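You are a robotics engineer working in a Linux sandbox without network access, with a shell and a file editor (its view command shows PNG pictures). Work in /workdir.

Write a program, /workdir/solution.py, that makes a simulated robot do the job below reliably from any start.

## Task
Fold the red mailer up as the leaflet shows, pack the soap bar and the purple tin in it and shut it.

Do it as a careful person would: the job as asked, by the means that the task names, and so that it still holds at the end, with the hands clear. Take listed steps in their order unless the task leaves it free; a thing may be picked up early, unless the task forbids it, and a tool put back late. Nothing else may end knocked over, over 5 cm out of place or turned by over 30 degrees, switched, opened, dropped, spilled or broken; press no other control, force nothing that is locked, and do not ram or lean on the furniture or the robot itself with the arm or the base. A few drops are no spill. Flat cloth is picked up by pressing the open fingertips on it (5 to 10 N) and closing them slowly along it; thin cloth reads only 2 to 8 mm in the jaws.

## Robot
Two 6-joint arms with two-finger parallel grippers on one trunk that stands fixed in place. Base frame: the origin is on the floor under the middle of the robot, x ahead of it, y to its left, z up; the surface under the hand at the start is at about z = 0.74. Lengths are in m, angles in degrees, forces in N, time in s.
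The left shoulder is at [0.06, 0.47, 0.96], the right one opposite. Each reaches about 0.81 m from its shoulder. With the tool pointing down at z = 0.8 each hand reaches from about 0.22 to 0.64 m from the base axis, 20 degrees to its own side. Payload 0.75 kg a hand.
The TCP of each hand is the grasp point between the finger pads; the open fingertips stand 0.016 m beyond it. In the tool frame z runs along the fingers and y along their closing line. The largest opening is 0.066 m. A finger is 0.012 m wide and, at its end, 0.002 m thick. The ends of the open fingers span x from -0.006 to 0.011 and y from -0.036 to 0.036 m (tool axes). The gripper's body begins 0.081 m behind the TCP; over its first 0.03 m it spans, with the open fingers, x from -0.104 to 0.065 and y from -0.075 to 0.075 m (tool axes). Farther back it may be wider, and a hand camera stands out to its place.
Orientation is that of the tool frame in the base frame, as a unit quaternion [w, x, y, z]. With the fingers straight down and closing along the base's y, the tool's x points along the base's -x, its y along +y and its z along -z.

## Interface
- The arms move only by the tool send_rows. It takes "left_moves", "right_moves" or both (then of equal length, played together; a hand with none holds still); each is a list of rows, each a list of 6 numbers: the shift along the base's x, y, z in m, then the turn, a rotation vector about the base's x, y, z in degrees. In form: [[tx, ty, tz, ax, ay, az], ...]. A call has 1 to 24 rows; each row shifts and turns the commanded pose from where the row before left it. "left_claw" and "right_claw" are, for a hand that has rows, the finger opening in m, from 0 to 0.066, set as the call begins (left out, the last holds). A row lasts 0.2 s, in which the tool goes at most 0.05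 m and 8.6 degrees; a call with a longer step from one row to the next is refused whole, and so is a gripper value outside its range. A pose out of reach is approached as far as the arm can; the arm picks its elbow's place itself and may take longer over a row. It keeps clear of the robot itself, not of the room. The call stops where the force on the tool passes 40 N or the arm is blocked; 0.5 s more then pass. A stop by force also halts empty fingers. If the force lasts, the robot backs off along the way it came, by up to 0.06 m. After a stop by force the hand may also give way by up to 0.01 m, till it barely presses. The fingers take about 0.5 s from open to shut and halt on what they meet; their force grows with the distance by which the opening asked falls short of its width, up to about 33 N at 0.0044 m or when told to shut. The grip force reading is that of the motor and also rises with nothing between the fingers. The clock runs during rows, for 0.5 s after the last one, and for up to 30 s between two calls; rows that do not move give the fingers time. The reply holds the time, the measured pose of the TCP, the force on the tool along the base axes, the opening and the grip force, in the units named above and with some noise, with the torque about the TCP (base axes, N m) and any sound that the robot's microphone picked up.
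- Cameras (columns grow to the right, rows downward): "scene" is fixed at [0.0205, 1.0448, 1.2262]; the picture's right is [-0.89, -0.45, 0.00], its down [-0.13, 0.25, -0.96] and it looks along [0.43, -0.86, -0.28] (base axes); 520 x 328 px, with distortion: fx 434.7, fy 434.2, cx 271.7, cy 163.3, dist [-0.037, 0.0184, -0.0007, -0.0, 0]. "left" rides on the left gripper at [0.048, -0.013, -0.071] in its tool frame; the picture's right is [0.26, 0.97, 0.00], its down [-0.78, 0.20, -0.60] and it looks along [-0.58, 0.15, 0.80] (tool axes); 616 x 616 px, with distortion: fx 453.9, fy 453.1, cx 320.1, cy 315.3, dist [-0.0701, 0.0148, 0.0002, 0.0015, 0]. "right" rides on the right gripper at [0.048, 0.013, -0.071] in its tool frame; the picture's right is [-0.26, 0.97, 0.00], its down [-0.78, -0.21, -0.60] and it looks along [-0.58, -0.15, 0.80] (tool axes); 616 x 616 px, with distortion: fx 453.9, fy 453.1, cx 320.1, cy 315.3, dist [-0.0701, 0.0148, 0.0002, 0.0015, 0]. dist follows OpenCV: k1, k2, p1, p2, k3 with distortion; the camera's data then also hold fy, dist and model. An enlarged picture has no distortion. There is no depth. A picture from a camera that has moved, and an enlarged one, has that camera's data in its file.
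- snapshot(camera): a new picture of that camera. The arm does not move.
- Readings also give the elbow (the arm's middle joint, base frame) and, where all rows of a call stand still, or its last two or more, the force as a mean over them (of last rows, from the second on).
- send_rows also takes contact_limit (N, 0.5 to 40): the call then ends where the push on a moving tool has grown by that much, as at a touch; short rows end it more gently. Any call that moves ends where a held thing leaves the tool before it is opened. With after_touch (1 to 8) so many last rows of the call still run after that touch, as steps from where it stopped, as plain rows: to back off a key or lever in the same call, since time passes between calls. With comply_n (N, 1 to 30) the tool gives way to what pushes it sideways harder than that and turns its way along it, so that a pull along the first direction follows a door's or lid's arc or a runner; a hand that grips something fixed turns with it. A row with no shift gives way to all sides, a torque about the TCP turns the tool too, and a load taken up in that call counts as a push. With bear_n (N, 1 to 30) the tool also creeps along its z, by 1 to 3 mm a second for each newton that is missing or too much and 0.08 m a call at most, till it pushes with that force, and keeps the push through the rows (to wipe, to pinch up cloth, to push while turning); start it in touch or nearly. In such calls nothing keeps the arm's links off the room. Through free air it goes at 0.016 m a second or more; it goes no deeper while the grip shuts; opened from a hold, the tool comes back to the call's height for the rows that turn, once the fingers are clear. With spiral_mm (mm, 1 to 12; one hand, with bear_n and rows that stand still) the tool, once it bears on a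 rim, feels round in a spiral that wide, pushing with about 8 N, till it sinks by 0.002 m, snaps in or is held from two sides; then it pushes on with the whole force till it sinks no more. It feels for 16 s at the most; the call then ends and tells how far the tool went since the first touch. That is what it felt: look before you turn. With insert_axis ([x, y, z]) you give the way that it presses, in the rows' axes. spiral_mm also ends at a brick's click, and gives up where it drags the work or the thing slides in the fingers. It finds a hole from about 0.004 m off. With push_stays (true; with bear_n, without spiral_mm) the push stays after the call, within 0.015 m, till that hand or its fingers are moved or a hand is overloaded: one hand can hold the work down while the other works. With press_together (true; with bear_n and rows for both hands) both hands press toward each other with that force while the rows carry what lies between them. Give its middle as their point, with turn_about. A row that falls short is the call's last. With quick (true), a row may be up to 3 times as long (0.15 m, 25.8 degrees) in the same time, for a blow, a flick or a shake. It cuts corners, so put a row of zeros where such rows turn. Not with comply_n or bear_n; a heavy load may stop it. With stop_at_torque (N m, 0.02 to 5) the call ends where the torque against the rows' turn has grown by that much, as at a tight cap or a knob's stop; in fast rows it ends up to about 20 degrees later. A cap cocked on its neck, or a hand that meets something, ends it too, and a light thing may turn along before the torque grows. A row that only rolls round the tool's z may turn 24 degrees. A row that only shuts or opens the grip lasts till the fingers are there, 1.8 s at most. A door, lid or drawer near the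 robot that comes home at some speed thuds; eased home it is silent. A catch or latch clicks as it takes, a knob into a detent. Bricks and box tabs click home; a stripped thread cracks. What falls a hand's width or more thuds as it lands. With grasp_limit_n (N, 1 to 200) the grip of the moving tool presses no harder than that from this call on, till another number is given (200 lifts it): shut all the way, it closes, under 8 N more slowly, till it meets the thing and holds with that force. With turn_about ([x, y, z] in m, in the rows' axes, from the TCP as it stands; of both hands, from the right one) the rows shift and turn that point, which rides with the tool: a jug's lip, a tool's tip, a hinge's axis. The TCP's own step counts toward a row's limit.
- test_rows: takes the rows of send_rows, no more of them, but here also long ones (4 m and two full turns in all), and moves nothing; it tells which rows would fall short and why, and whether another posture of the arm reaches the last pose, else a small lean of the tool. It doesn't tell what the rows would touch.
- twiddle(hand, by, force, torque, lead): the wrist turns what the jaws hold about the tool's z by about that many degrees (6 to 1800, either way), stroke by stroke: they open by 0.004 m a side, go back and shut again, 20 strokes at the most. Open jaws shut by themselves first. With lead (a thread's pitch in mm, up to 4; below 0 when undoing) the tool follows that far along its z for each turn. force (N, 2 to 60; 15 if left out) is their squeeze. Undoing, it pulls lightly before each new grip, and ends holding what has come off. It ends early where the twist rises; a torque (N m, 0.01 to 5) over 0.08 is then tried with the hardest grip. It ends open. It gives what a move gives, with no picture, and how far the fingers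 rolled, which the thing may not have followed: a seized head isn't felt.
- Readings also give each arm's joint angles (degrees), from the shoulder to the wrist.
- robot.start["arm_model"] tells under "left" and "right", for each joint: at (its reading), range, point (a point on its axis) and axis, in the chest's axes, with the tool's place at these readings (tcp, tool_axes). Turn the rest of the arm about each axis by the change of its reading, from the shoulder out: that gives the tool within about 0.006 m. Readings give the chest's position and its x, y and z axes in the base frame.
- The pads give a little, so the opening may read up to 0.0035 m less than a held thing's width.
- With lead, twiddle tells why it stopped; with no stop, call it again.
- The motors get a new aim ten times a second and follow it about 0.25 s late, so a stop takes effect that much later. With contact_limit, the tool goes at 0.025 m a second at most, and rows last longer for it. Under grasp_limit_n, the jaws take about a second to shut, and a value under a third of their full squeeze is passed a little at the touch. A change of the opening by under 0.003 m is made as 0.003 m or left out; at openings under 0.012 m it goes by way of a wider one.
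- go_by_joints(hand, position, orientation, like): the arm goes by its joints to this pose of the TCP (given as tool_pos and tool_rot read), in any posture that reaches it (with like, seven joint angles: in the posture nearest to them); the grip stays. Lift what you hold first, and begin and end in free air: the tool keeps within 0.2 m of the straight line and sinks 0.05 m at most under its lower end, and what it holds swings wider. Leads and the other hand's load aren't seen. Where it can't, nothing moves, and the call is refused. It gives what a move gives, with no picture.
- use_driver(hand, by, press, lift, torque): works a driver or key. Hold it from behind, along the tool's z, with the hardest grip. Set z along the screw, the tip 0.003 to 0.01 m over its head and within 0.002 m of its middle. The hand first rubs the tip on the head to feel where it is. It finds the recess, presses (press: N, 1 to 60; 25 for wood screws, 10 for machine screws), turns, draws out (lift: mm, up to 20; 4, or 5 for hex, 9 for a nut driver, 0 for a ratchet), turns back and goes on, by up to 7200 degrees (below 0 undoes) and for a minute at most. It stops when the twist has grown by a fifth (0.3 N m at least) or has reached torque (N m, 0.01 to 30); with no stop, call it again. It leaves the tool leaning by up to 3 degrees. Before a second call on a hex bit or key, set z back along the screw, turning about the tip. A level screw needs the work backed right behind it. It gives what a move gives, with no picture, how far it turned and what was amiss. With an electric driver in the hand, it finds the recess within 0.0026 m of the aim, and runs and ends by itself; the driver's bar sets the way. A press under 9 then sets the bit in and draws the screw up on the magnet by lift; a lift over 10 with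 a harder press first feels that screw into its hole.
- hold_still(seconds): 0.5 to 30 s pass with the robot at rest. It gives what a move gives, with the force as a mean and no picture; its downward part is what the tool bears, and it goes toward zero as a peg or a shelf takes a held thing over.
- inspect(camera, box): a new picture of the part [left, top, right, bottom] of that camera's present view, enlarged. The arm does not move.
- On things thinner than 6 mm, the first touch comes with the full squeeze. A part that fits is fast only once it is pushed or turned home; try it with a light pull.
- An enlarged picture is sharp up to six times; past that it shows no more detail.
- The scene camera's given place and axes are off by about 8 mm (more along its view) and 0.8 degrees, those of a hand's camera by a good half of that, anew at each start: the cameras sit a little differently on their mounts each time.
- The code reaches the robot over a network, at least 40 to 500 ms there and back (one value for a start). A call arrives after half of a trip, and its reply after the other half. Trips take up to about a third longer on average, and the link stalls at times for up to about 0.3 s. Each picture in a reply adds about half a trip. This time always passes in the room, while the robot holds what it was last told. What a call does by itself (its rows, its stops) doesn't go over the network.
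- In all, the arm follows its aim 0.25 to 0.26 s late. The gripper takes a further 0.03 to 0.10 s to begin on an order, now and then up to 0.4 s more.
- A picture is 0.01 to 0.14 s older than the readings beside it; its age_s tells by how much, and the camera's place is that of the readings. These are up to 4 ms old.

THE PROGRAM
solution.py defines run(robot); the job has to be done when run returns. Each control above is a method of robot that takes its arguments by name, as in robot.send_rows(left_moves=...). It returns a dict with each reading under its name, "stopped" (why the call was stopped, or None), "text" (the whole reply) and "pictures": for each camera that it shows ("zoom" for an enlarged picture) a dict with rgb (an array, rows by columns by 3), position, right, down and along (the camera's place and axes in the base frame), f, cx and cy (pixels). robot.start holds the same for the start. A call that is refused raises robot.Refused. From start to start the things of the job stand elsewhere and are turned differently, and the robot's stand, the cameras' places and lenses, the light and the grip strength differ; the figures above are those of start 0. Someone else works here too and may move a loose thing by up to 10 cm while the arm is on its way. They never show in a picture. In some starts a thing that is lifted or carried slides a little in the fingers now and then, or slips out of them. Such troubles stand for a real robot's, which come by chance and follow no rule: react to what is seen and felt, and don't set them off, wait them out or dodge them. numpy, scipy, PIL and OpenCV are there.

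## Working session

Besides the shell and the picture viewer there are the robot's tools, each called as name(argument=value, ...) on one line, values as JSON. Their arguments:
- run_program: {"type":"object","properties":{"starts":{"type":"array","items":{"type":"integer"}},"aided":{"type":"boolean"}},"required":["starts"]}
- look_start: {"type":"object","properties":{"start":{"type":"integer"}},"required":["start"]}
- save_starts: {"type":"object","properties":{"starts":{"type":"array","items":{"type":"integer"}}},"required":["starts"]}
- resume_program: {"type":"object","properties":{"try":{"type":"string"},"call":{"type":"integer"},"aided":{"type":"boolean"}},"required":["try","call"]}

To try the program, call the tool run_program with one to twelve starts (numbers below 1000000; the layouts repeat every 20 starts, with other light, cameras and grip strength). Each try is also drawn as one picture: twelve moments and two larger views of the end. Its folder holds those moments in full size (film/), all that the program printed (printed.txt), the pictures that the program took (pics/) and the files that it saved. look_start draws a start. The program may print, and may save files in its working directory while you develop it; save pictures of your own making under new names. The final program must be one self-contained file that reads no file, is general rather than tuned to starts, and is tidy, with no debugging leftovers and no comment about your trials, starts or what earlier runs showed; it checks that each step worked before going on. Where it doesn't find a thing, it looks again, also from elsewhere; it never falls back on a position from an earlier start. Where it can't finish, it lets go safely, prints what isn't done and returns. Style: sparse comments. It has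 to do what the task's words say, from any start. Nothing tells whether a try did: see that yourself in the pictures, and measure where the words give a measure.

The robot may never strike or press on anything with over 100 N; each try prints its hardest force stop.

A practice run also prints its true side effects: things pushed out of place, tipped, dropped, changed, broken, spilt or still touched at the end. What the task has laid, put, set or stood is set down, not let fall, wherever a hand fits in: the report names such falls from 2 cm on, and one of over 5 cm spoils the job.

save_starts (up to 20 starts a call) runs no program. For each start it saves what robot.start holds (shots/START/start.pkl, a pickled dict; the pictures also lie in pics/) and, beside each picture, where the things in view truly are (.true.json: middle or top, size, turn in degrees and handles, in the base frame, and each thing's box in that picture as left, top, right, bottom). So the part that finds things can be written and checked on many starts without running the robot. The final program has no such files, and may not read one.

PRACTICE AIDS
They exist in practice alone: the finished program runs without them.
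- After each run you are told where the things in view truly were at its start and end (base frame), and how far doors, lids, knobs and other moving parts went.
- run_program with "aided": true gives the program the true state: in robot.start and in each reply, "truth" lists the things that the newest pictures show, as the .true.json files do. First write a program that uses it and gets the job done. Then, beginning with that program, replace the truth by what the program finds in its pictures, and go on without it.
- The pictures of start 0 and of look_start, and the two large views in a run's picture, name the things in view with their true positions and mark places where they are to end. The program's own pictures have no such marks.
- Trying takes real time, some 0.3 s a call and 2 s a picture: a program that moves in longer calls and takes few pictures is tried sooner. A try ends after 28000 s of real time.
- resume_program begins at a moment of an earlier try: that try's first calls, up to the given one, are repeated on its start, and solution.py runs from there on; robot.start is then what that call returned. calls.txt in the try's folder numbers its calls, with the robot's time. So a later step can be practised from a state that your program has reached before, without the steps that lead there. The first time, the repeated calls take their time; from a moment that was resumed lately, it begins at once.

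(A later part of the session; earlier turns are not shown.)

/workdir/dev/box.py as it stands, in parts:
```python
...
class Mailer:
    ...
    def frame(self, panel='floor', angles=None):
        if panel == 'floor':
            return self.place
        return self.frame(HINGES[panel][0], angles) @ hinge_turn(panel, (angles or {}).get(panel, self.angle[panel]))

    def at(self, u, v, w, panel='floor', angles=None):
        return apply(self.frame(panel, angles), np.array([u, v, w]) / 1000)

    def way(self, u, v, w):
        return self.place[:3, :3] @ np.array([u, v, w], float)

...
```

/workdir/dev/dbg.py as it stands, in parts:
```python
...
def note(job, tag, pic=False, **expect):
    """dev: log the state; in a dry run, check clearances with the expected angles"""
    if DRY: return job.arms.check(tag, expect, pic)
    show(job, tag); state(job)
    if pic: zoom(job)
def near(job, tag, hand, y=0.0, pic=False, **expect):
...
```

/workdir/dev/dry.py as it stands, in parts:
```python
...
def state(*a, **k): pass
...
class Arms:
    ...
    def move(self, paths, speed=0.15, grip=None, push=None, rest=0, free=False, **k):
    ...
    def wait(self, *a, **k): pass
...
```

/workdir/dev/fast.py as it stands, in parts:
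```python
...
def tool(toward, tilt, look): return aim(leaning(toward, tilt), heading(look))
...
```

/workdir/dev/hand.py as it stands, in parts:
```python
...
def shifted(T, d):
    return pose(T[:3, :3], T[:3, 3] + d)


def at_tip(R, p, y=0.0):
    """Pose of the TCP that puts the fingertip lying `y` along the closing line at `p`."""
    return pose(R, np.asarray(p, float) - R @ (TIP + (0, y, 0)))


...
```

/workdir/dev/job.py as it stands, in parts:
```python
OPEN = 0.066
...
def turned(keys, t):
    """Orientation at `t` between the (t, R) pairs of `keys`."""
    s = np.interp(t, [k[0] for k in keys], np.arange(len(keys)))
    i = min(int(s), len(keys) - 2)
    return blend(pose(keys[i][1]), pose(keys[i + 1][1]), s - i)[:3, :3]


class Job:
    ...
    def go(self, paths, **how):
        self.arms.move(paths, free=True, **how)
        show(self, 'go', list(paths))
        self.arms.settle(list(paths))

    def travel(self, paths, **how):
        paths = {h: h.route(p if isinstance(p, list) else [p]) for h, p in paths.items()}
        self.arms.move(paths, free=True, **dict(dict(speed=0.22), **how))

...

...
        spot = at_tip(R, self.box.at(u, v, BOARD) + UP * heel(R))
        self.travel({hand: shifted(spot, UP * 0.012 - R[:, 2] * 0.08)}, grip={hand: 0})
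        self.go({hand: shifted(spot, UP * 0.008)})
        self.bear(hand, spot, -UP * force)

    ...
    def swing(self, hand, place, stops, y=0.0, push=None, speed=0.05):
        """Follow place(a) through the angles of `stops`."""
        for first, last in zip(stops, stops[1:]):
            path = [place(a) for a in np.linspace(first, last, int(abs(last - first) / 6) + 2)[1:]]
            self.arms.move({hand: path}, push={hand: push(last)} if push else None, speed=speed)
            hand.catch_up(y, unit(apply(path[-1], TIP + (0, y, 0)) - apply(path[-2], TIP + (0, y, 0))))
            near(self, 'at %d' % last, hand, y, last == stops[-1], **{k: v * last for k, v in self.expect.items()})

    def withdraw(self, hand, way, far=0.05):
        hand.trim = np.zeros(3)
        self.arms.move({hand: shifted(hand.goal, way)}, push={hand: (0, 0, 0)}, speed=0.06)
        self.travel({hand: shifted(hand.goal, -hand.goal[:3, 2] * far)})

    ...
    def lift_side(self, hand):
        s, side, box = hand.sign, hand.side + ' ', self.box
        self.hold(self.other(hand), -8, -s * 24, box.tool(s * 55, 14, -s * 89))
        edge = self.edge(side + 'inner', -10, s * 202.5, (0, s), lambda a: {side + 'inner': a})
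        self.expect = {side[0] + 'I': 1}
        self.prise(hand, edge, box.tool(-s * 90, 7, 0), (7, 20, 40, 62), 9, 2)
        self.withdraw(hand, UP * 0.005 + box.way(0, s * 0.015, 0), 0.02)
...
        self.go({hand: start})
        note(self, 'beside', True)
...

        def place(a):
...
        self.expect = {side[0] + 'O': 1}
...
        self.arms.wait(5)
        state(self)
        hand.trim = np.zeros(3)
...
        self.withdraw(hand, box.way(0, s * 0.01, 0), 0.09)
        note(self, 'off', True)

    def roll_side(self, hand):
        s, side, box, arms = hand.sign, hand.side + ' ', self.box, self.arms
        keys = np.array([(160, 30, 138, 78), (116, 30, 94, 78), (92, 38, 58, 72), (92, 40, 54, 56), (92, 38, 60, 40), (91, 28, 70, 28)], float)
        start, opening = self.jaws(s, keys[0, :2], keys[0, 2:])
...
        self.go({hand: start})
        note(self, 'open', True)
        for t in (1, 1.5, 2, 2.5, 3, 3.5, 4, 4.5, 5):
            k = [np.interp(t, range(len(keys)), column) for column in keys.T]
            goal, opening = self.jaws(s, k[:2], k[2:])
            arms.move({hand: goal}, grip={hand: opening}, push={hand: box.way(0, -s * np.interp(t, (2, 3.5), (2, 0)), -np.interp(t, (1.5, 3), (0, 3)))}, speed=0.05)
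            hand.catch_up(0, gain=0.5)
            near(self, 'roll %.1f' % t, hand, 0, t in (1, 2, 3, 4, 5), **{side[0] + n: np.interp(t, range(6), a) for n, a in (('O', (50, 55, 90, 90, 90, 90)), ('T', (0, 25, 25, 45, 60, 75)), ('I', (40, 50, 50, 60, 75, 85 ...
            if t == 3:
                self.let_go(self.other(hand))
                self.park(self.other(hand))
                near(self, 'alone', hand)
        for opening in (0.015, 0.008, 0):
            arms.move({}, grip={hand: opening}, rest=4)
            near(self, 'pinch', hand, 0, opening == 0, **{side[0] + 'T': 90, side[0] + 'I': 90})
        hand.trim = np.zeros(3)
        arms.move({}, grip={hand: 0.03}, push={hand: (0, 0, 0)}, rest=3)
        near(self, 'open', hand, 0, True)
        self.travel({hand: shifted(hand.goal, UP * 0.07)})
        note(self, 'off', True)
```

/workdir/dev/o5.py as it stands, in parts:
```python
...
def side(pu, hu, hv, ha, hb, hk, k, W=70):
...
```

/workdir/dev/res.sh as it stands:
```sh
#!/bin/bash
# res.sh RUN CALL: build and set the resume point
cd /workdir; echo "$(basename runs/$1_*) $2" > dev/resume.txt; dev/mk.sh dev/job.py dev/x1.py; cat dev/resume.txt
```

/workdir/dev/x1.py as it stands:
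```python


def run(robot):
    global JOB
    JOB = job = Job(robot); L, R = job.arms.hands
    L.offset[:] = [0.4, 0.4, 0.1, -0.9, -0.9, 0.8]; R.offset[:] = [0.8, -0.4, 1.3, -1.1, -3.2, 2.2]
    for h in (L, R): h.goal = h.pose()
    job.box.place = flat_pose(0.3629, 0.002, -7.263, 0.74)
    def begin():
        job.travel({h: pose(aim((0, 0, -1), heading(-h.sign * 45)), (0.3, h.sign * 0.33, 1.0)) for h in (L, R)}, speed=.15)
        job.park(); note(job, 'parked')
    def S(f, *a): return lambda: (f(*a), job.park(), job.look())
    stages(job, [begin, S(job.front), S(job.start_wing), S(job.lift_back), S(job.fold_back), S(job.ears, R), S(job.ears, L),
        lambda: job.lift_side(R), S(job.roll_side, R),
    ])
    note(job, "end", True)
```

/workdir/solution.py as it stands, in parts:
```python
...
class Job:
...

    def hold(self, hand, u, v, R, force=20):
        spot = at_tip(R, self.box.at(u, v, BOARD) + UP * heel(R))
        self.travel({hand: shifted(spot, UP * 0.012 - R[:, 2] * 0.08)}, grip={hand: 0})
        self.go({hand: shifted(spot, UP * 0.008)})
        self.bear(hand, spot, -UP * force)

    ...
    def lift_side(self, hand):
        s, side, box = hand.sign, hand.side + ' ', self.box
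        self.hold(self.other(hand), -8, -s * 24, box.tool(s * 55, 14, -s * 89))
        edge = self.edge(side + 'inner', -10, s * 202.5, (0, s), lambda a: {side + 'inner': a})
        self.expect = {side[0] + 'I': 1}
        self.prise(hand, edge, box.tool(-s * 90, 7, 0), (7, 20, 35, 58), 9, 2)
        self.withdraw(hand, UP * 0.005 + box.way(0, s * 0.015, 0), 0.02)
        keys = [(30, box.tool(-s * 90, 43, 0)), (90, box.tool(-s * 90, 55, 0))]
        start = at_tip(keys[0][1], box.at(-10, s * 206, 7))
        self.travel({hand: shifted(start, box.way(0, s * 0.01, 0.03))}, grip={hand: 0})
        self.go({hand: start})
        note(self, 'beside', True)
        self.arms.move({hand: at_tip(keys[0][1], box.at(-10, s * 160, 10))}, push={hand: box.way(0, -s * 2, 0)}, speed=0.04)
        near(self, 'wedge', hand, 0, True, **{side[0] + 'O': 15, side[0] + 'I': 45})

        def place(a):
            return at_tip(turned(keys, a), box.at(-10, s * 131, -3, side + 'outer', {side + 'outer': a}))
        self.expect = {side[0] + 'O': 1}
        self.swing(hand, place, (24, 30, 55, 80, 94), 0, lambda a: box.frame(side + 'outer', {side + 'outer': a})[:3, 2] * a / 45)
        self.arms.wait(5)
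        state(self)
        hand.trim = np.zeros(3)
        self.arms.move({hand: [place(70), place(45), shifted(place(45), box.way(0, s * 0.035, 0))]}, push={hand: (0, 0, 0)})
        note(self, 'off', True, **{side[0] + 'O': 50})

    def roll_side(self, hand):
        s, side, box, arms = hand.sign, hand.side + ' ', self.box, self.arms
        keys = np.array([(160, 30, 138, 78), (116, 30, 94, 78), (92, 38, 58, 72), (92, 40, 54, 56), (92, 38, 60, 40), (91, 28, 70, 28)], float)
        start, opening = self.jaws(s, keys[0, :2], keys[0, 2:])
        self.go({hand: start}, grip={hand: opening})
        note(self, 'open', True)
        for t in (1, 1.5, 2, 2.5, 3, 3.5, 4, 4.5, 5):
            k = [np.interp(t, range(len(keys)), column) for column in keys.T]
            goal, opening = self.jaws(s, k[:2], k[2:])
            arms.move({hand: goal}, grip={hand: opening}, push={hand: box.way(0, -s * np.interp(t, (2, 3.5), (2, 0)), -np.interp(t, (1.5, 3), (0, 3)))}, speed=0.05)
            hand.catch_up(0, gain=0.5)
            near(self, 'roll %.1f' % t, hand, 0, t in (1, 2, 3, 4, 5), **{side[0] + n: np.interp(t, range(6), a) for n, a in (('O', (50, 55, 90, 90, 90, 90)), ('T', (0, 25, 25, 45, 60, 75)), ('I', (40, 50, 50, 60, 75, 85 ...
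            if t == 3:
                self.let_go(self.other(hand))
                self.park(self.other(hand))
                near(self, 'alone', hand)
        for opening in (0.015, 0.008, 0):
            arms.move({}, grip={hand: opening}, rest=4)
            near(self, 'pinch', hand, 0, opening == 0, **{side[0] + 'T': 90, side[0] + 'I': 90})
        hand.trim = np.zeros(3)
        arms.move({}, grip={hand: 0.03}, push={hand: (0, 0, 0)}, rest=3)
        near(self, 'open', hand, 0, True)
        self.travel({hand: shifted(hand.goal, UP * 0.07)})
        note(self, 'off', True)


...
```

View /workdir/pics/a.png

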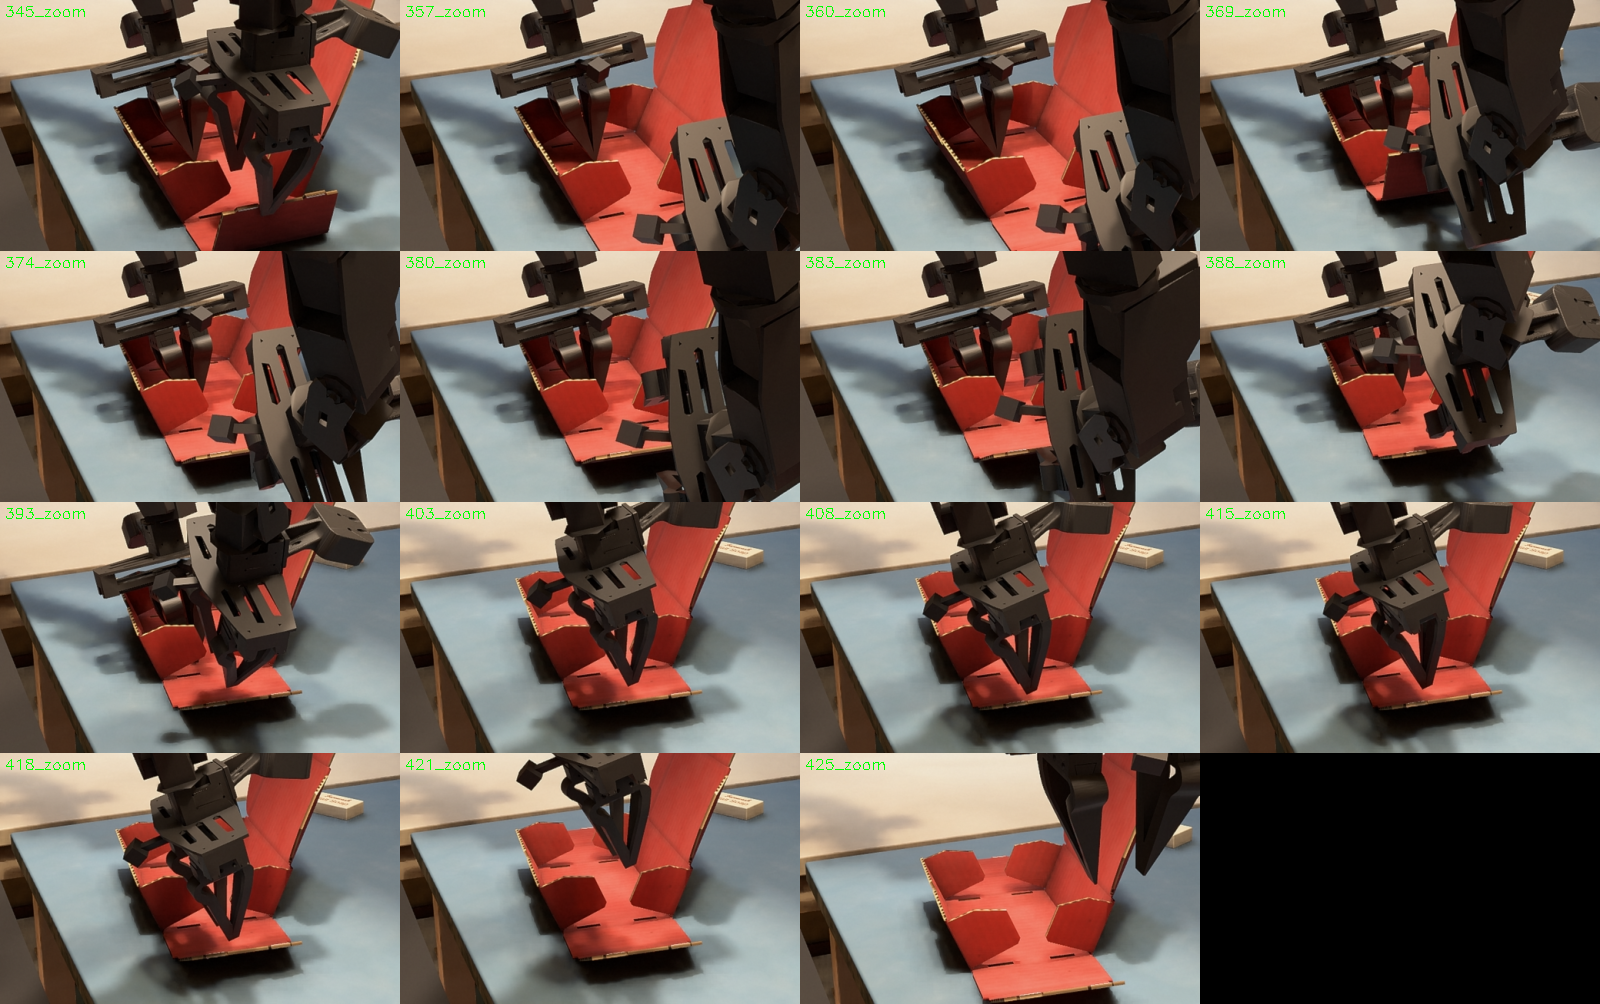

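```bash
cd /workdir; python3 - <<'EOF'
s=open('dev/job.py').read()
i=s.index("        keys = [(30, box.tool(-s * 90, 43, 0))"); j=s.index("    def roll_side(")
s=s[:i]+'''        keys = [(20, box.tool(-s * 90, 50, 0)), (90, box.tool(-s * 90, 30, 0))]
        y = s * np.sign(keys[0][1][:, 1] @ box.way(0, 1, 0)) * OPEN / 2
        start = at_tip(keys[0][1], box.at(-10, s * 203, 6), y)
        self.travel({hand: [shifted(hand.goal, box.way(0, s * 0.03, 0)), shifted(start, box.way(0, s * 0.01, 0.03))]})
        self.go({hand: start})
        note(self, 'beside', True)
        self.arms.move({hand: at_tip(keys[0][1], box.at(-10, s * 160, 8), y)}, push={hand: box.way(0, -s * 1, 0)}, speed=0.04)
        near(self, 'wedge', hand, y, True, **{side[0] + 'O': 10, side[0] + 'I': 30})

        def place(a):
            return at_tip(turned(keys, a), box.at(-10, s * 131, -3, side + 'outer', {side + 'outer': a}), y)
        self.expect = {side[0] + 'O': 1}
        self.swing(hand, place, (10, 18, 50, 80, 94), y, lambda a: box.frame(side + 'outer', {side + 'outer': a})[:3, 2] * a / 45)
        self.arms.wait(5)
        state(self)
        hand.trim = np.zeros(3)
        self.arms.move({hand: [place(70), place(45)]}, push={hand: (0, 0, 0)})
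        note(self, 'back', **{side[0] + 'O': 50})
        self.withdraw(hand, box.way(0, s * 0.01, 0), 0.09)
        note(self, 'off', True)

'''+s[j:]
s=s.replace("""        self.go({hand: start}, grip={hand: opening})
""","""        self.travel({hand: shifted(start, box.way(0, s * 0.03, 0.04))}, grip={hand: opening})
        self.go({hand: start})
""")
s=s.replace("def hold(self, hand, u, v, R, force=20):","def hold(self, hand, u, v, R, force=16):").replace("(7, 20, 35, 58), 9, 2)","(7, 20, 40, 62), 9, 2)")
open('dev/job.py','w').write(s)
EOF
python3 dev/dry.py dev/job.py dev/x1.py 7 | cut -c1-220 | sed 's/l box [0-9]* rail-lW@...; //' | sed -n 8,20p; dev/res.sh 029 275
```

```text
off              r box 24 f+1-rFe@1.0 | q [48, 25, 106, 6, 44, 51]
beside           r box 10 f-1-rt2@0.9 | q [27, 28, 135, 109, 42, -69]
wedge            r box 9 f-1-rI@1.0 | q [34, 30, 129, 112, 39, -64]
at 18            r box -3 f-1-rI@1.0 | q [38, 31, 125, 112, 36, -60]
at 50            r box 1 f-1-rT@0.5; r dq -17 -@1.0 | q [42, 26, 119, 88, 26, -31]
at 80            r box 3 f-1-rO@0.5; r dq -20 -@0.5; hands 24 cam-f+1@1.0 | q [46, 27, 110, 52, 24, 9]
at 94            r box 2 f-1-rFe@1.0; hands 12 cam-f+1@1.0 | q [48, 28, 106, 40, 26, 22]
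back             r box 4 f-1-rO@0.3; r dq -21 -@0.7; hands 27 cam-f+1@0.3 | q [41, 27, 120, 94, 27, -37]
off              r box 14 f-1-rO@0.1 | q [32, 10, 130, 75, 33, -25]
open             r box 1 f+1-rI@1.0; r table 22 rail-@1.0 | q [27, 34, 133, 119, 59, -78]
roll 1.0         r box -7 f+1-rI@1.0; r table 22 rail-@0.3 | q [34, 35, 127, 123, 55, -74]
roll 1.5         r box -6 f+1-rI@0.5 | q [38, 31, 124, 117, 40, -62]
roll 2.0         r box -3 f+1-rI@0.5 | q [43, 28, 117, 96, 27, -38]
029_start1 275
```

```bash
cd /workdir; ls dev runs | head -100
```

```text
dev:
base.py
box.py
cam.py
dbg.py
dry.py
exp1.py
exp2.py
exp3.py
exp4.py
exp5.py
exp6.py
exp7.py
fast.py
g1.py
geo1.py
geom.py
hand.py
jfit.py
job.py
jrec.py
last.sh
mk.sh
mont.py
o1.py
o2.py
o3.py
o4.py
o5.py
rec.py
res.sh
resume.txt
t1.py
t2.py
t3.py
t4.py
t5.py
t6.py
t7.py
tape.py
true_poses.npy
x1.py
x2.py
xhead.py

runs:
002_start1
003_start1
004_start1
005_start1
005_start6
006_start1
007_start1
008_start1
009_start1
010_start1
011_start1
012_start1
013_start1
014_start1
015_start1
016_start1
017_start1
018_start1
019_start1
020_start1
021_start1
022_start1
023_start1
024_start1
025_start1
026_start1
027_start1
028_start1
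029_start1
030_start1
```

```bash
cd /workdir; cat dev/base.py dev/cam.py dev/hand.py dev/box.py
```

```text
import numpy as np
import cv2
from scipy.spatial.transform import Rotation as Rot

SIDES = ('left', 'right')


def unit(v):
    v = np.asarray(v, float)
    return v / np.linalg.norm(v)


def rot(axis, deg):
    return Rot.from_rotvec(unit(axis) * np.radians(deg)).as_matrix()


def rotvec(R):
    return Rot.from_matrix(R).as_rotvec()


def from_rotvec(v):
    return Rot.from_rotvec(v).as_matrix()


def pose(R=None, p=(0, 0, 0)):
    T = np.eye(4)
    if R is not None:
        T[:3, :3] = R
    T[:3, 3] = p
    return T


def inv(T):
    return pose(T[:3, :3].T, -T[:3, :3].T @ T[:3, 3])


def apply(T, pts):
    return np.asarray(pts, float) @ T[:3, :3].T + T[:3, 3]


def about(point, axis, deg):
    R = rot(axis, deg)
    return pose(R, np.asarray(point, float) - R @ np.asarray(point, float))


def flat_pose(x, y, yaw, z=0.0):
    return pose(rot((0, 0, 1), yaw), (x, y, z))


def yaw_of(T):
    return np.degrees(np.arctan2(T[1, 0], T[0, 0]))


def wrap(deg):
    return (deg + 180.0) % 360.0 - 180.0


def aim(along, look):
    """Tool axes with z along `along` and the camera looking toward `look`."""
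    z = unit(along)
    x = -np.asarray(look, float)
    x = unit(x - z * (x @ z))
    return np.column_stack([x, np.cross(z, x), z])


def heading(deg):
    return np.array([np.cos(np.radians(deg)), np.sin(np.radians(deg)), 0.0])


def leaning(toward, tilt):
    return heading(toward) * np.sin(np.radians(tilt)) - np.array([0, 0, np.cos(np.radians(tilt))])


def read_pose(reply, side):
    w, x, y, z = reply[side + '_tool_rot']
    return pose(Rot.from_quat([x, y, z, w]).as_matrix(), reply[side + '_tool_pos'])


class Chain:
    def __init__(self, start, side):
        m = start['arm_model'][side]
        keep = [i for i, a in enumerate(m['axis']) if np.linalg.norm(a) > 0.5]
        self.keep = keep
        chest = pose(np.array(start['chest axes']).T, start['chest position'])
        self.at = np.array(m['at'])[keep]
        self.range = np.array(m['range'])[keep]
        self.point = apply(chest, np.array(m['point'])[keep])
        self.axis = np.array([unit(chest[:3, :3] @ m['axis'][i]) for i in keep])
        self.home = chest @ pose(Rot.from_matrix(np.array(m['tool_axes']).T).as_matrix(), m['tcp'])

    def frames(self, q):
        T = np.eye(4)
        pts, axes = [], []
        for p, a, d in zip(self.point, self.axis, np.asarray(q) - self.at):
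            pts.append(apply(T, p))
            axes.append(T[:3, :3] @ a)
            T = T @ about(p, a, d)
        return T @ self.home, np.array(pts), np.array(axes)

    def jacobian(self, q):
        T, pts, axes = self.frames(q)
        return T, np.vstack([np.cross(axes, T[:3, 3] - pts).T, axes.T])

    def solve(self, goal, q):
        q = np.array(q, float)
        for _ in range(60):
            T, J = self.jacobian(q)
            e = np.r_[goal[:3, 3] - T[:3, 3], rotvec(goal[:3, :3] @ T[:3, :3].T)]
            if np.abs(e).max() < 1e-4:
                break
            d = J.T @ np.linalg.solve(J @ J.T + 1e-5 * np.eye(6), e)
            q = np.clip(q + np.degrees(d) * min(1, 0.3 / np.abs(d).max()), *self.range.T)
        return q, np.abs(e).max()


class View:
    def __init__(self, pic):
        self.rgb = pic['rgb']
        self.K = np.array([[pic['f'], 0, pic['cx']], [0, pic.get('fy', pic['f']), pic['cy']], [0, 0, 1.0]])
        self.dist = np.zeros(5) if pic.get('dist') is None else np.array(pic['dist'], float)
        axes = np.column_stack([pic['right'], pic['down'], pic['along']])
        self.read = pose(Rot.from_matrix(axes).as_matrix(), pic['position'])
        self.T = self.read.copy()

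    def pixels(self, local):
        z = np.maximum(local[..., 2], 1e-3)
        x, y = np.clip(local[..., 0] / z, -1.3, 1.3), np.clip(local[..., 1] / z, -1.3, 1.3)
        k1, k2, p1, p2, k3 = self.dist
        r2 = x * x + y * y
        g = 1 + r2 * (k1 + r2 * (k2 + r2 * k3))
        u = x * g + 2 * p1 * x * y + p2 * (r2 + 2 * x * x)
        v = y * g + p1 * (r2 + 2 * y * y) + 2 * p2 * x * y
        return np.stack([u * self.K[0, 0] + self.K[0, 2], v * self.K[1, 1] + self.K[1, 2]], -1)

    def project(self, pts, T=None):
        return self.pixels(apply(inv(self.T if T is None else T), pts))

    def rays(self, px):
        n = cv2.undistortPoints(np.asarray(px, float).reshape(-1, 1, 2), self.K, self.dist).reshape(-1, 2)
        return np.column_stack([n, np.ones(len(n))])

    def on_level(self, px, z):
        d = self.rays(px) @ self.T[:3, :3].T
        return self.T[:3, 3] + d * ((z - self.T[2, 3]) / np.minimum(d[:, 2], -1e-3))[:, None]

    def from_above(self, img, frame, span, step, z):
        gx, gy = np.meshgrid(np.arange(span[0], span[1], step), np.arange(span[2], span[3], step))
        px = self.project(apply(frame, np.stack([gx, gy, np.full_like(gx, z)], -1))).astype(np.float32)
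        return cv2.remap(img, px[..., 0], px[..., 1], cv2.INTER_LINEAR)


PLAY = np.radians([0.16, 0.5, 0.45, 0.2, 0.25, 0.18])
STIFFNESS = np.array([170.0, 270.0, 450.0, 70.0, 280.0, 50.0])
TIP = np.array([0.0025, 0.0, 0.016])


def blend(A, B, t):
    return pose(from_rotvec(rotvec(B[:3, :3] @ A[:3, :3].T) * t) @ A[:3, :3], A[:3, 3] + (B[:3, 3] - A[:3, 3]) * t)


def gap(A, B):
    return np.r_[B[:3, 3] - A[:3, 3], rotvec(B[:3, :3] @ A[:3, :3].T)]


def shifted(T, d):
    return pose(T[:3, :3], T[:3, 3] + d)


def at_tip(R, p, y=0.0):
    """Pose of the TCP that puts the fingertip lying `y` along the closing line at `p`."""
    return pose(R, np.asarray(p, float) - R @ (TIP + (0, y, 0)))


class Hand:
    """One arm: its calibration, and the command that makes its soft joints reach a wanted pose."""

    def __init__(self, start, side):
        self.side = side
        self.sign = 1 if side == 'left' else -1
        self.chain = Chain(start, side)
        self.offset = np.zeros(6)
        # What the joints fall short by: a fixed shift, joint biases, droop under the arm's weight, and play.
        self.sag = np.r_[np.zeros(12), np.radians([0, 2.3, 0.3, 2, 1.5, 0]), np.ones(6)]
        self.sag_cov = np.diag(np.r_[np.zeros(6), np.radians([0.3] * 6 + [0, 0.7, 0.7, 1.5, 1.5, 0]), [0.3] * 6] ** 2)
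        self.opening = start[side + '_width']
        self.take(start)
        self.resume()

    def take(self, reply):
        s = self.side
        self.read = read_pose(reply, s)
        self.q = self.chain.solve(self.read, np.array(reply[s + '_joint angles'])[self.chain.keep])[0]
        self.force = np.array(reply.get(s + '_mean force', reply[s + '_contact_force']))
        self.width = reply[s + '_width']

    def pose(self):
        return self.chain.frames(self.q + self.offset)[0]

    def tip(self, y=0.0):
        return apply(self.pose(), TIP + (0, y, 0))

    def miss(self, y=0.0):
        return self.tip(y) - apply(self.goal, TIP + (0, y, 0))

    def posture(self, T):
        """Joint angles for a pose, with the wrist unflipped and clear of its stops."""
        wrist = T[:3, 3] - 0.205 * T[:3, 2] - self.chain.point[0]
        tries = [self.chain.solve(T, [-np.degrees(np.arctan2(wrist[1], wrist[0])), 30, 70, 0, 70, roll]) for roll in (0, -120, 120)]
        return min(tries, key=lambda t: t[1] * 1000 + abs(t[0][3]) / 90 + abs(t[0][5]) / 400)[0]

    def route(self, poses):
        """Straight lines for the fingertip, with the wrist turning the way that its stops allow."""
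        path, A, p = [], self.goal, self.q_goal + self.offset
        for B in poses:
            q = self.posture(B)
            n = int(np.abs(q - p).max() / 15) + 1
            for t in np.arange(1, n) / n:
                path.append(at_tip(self.chain.frames(p + (q - p) * t)[0][:3, :3], apply(A, TIP) * (1 - t) + apply(B, TIP) * t))
            path.append(B)
            A, p = B, q
        return path

    def loaded(self):
        return np.linalg.norm(self.force) > 10

    def catch_up(self, y=0.0, way=None, gain=0.8):
        """Lead the command by what the fingertip lags, in all directions or along `way`."""
        lag = -self.miss(y)
        self.trim = self.trim + gain * (lag if way is None else way * (lag @ way))
        self.trim /= max(1.0, np.linalg.norm(self.trim) / 0.02)

    def sag_map(self, T, J):
        shift = np.eye(6)
        shift[3:, 3:] = T[:3, :3]
        play = PLAY + np.radians([0, 1.45, 0, 0, 0, 0]) * np.abs(J[2])
        return np.hstack([shift, J, -J * J[2], -J * play * self.sense])

    def learn(self):
        T, J = self.chain.jacobian(self.q)
        M = self.sag_map(T, J)
        self.sag_cov[6:12, 6:12] += np.eye(6) * np.radians(0.07) ** 2
        S = M @ self.sag_cov @ M.T + J @ J.T * np.radians(0.2) ** 2 + np.eye(6) * 1e-8
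        G = self.sag_cov @ M.T @ np.linalg.inv(S)
        self.sag += G @ (gap(self.command, T) - M @ self.sag)
        self.sag_cov -= G @ M @ self.sag_cov

    def led(self, T, lead):
        return pose(from_rotvec(lead[3:]) @ T[:3, :3], T[:3, 3] + lead[:3])

    def resume(self):
        """At the start and after a stopped call the command is not known, only where the hand is."""
        self.goal, self.q_goal, self.q_led = self.pose(), self.q.copy(), self.q.copy()
        self.sense, self.push, self.trim = np.zeros(6), np.zeros(3), np.zeros(3)
        T, J = self.chain.jacobian(self.q)
        self.command = self.led(T, -self.sag_map(T, J) @ self.sag)
        self.sag_cov[:6, :6] += np.diag(np.r_[[0.005] * 3, np.radians([1.5] * 3)] ** 2)

    def row(self, goal, push):
        q, miss = self.chain.solve(goal, self.q_goal + self.offset)
        if miss > 0.003:
            raise Trouble('the %s hand cannot reach %s' % (self.side, np.round(goal[:3, 3], 3)))
        q -= self.offset
        T, J = self.chain.jacobian(q)
        strain = J.T @ np.r_[push, np.cross(T[:3, :3] @ TIP, push)] / STIFFNESS
        q_led = q + np.degrees(strain)
        self.sense = np.clip(self.sense + (q_led - self.q_led) / 0.15, -1, 1)
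        self.goal, self.q_goal, self.q_led, self.push = goal, q, q_led, push
        step = gap(self.command, self.led(shifted(T, self.trim), J @ strain - self.sag_map(T, J) @ self.sag))
        step /= max(1.0, np.linalg.norm(step[:3]) / 0.049, np.degrees(np.linalg.norm(step[3:])) / 8.5)
        self.command = self.led(self.command, step)
        return [float(x) for x in np.r_[step[:3], np.degrees(step[3:])]]


class Trouble(Exception):
    pass


class Arms:
    def __init__(self, robot):
        self.robot = robot
        self.left, self.right = (Hand(robot.start, s) for s in SIDES)
        self.hands = (self.left, self.right)
        self.heard = []

    def move(self, paths, speed=0.15, grip=None, push=None, rest=0, free=False, **extra):
        """Play lists of poses, one list for each hand; the push goes over to `push` on the way."""
        grip, push = grip or {}, push or {}
        for h in paths if free else ():
            h.trim = np.zeros(3)
        paths = {h: [h.goal] + (p if isinstance(p, list) else [p]) for h, p in paths.items()}
        for h in list(grip) + list(push):
            paths.setdefault(h, [h.goal, h.goal])
        marks = {}
        for h, p in paths.items():
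            d = [gap(a, b) for a, b in zip(p, p[1:])]
            marks[h] = np.cumsum([0] + [max(np.linalg.norm(x[:3]) / (0.2 * speed), np.degrees(np.linalg.norm(x[3:])) / 6, 1e-6) for x in d])
        n = int(np.ceil(max([m[-1] for m in marks.values()] + [np.linalg.norm(push[h] - h.push) / 3 for h in push] + [1])))
        rows = {}
        for h, p in paths.items():
            first, last = h.push, np.array(push.get(h, h.push), float)
            rows[h] = []
            for t in list(np.arange(1, n + 1) / n) + [1.0] * rest:
                s = np.interp(t * marks[h][-1], marks[h], np.arange(len(p)))
                i = min(int(s), len(p) - 2)
                rows[h].append(h.row(blend(p[i], p[i + 1], s - i), first + (last - first) * t))
        for k in range(0, n + rest, 24):
            args = {h.side + '_moves': r[k:k + 24] for h, r in rows.items()}
            if k == 0:
                args.update({h.side + '_claw': float(w) for h, w in grip.items()}, **extra)
            self.take(self.robot.send_rows(**args))
            if self.reply['stopped'] or any('out of reach' in key for key in self.reply):
                for h in self.hands:
                    h.resume()
                return False
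        for h, w in grip.items():
            h.opening = w
        if free:
            for h in paths:
                if not h.loaded():
                    h.learn()
        return True

    def wait(self, seconds):
        self.take(self.robot.hold_still(seconds=seconds))

    def take(self, reply):
        self.reply = reply
        for h in self.hands:
            h.take(reply)

    def settle(self, hands, within=0.0012, tries=3):
        for _ in range(tries):
            off = [h for h in hands if np.linalg.norm(h.miss()) > within and not h.loaded()]
            if not off:
                return
            for h in off:
                h.q_led = h.q.copy()
            self.move({h: h.goal for h in off}, rest=1, free=True)


# Mailer, in mm on the flat blank: u toward the lid, v to the left, origin in the middle of the floor.
BOARD = 3.0
HINGES = {'front': ('floor', (-54, 0), (0, 1, 0)), 'back': ('floor', (54, 0), (0, -1, 0)),
          'lid': ('back', (109, 0), (0, -1, 0)), 'tuck': ('lid', (213.5, 0), (0, -1, 0))}
for _side, _s in (('left ', 1), ('right ', -1)):
    for _name, _parent, _v in (('front ear', 'front', 84.8), ('back ear', 'back', 84.8), ('outer', 'floor', 88.3),
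                               ('top', _side + 'outer', 143.4), ('inner', _side + 'top', 150), ('wing', 'lid', 76.9)):
        HINGES[_side + _name] = (_parent, (0, _s * _v), (_s, 0, 0))


def hinge_turn(name, deg):
    _, (u, v), axis = HINGES[name]
    return about(np.array([u, v, BOARD / 2]) / 1000, axis, deg)


class Mailer:
    def __init__(self, place):
        self.place = place
        self.angle = dict.fromkeys(HINGES, 0.0)

    def frame(self, panel='floor', angles=None):
        if panel == 'floor':
            return self.place
        return self.frame(HINGES[panel][0], angles) @ hinge_turn(panel, (angles or {}).get(panel, self.angle[panel]))

    def at(self, u, v, w, panel='floor', angles=None):
        return apply(self.frame(panel, angles), np.array([u, v, w]) / 1000)

    def way(self, u, v, w):
        return self.place[:3, :3] @ np.array([u, v, w], float)

    def tool(self, toward, tilt, look):
        return self.place[:3, :3] @ aim(leaning(toward, tilt), heading(look))
```

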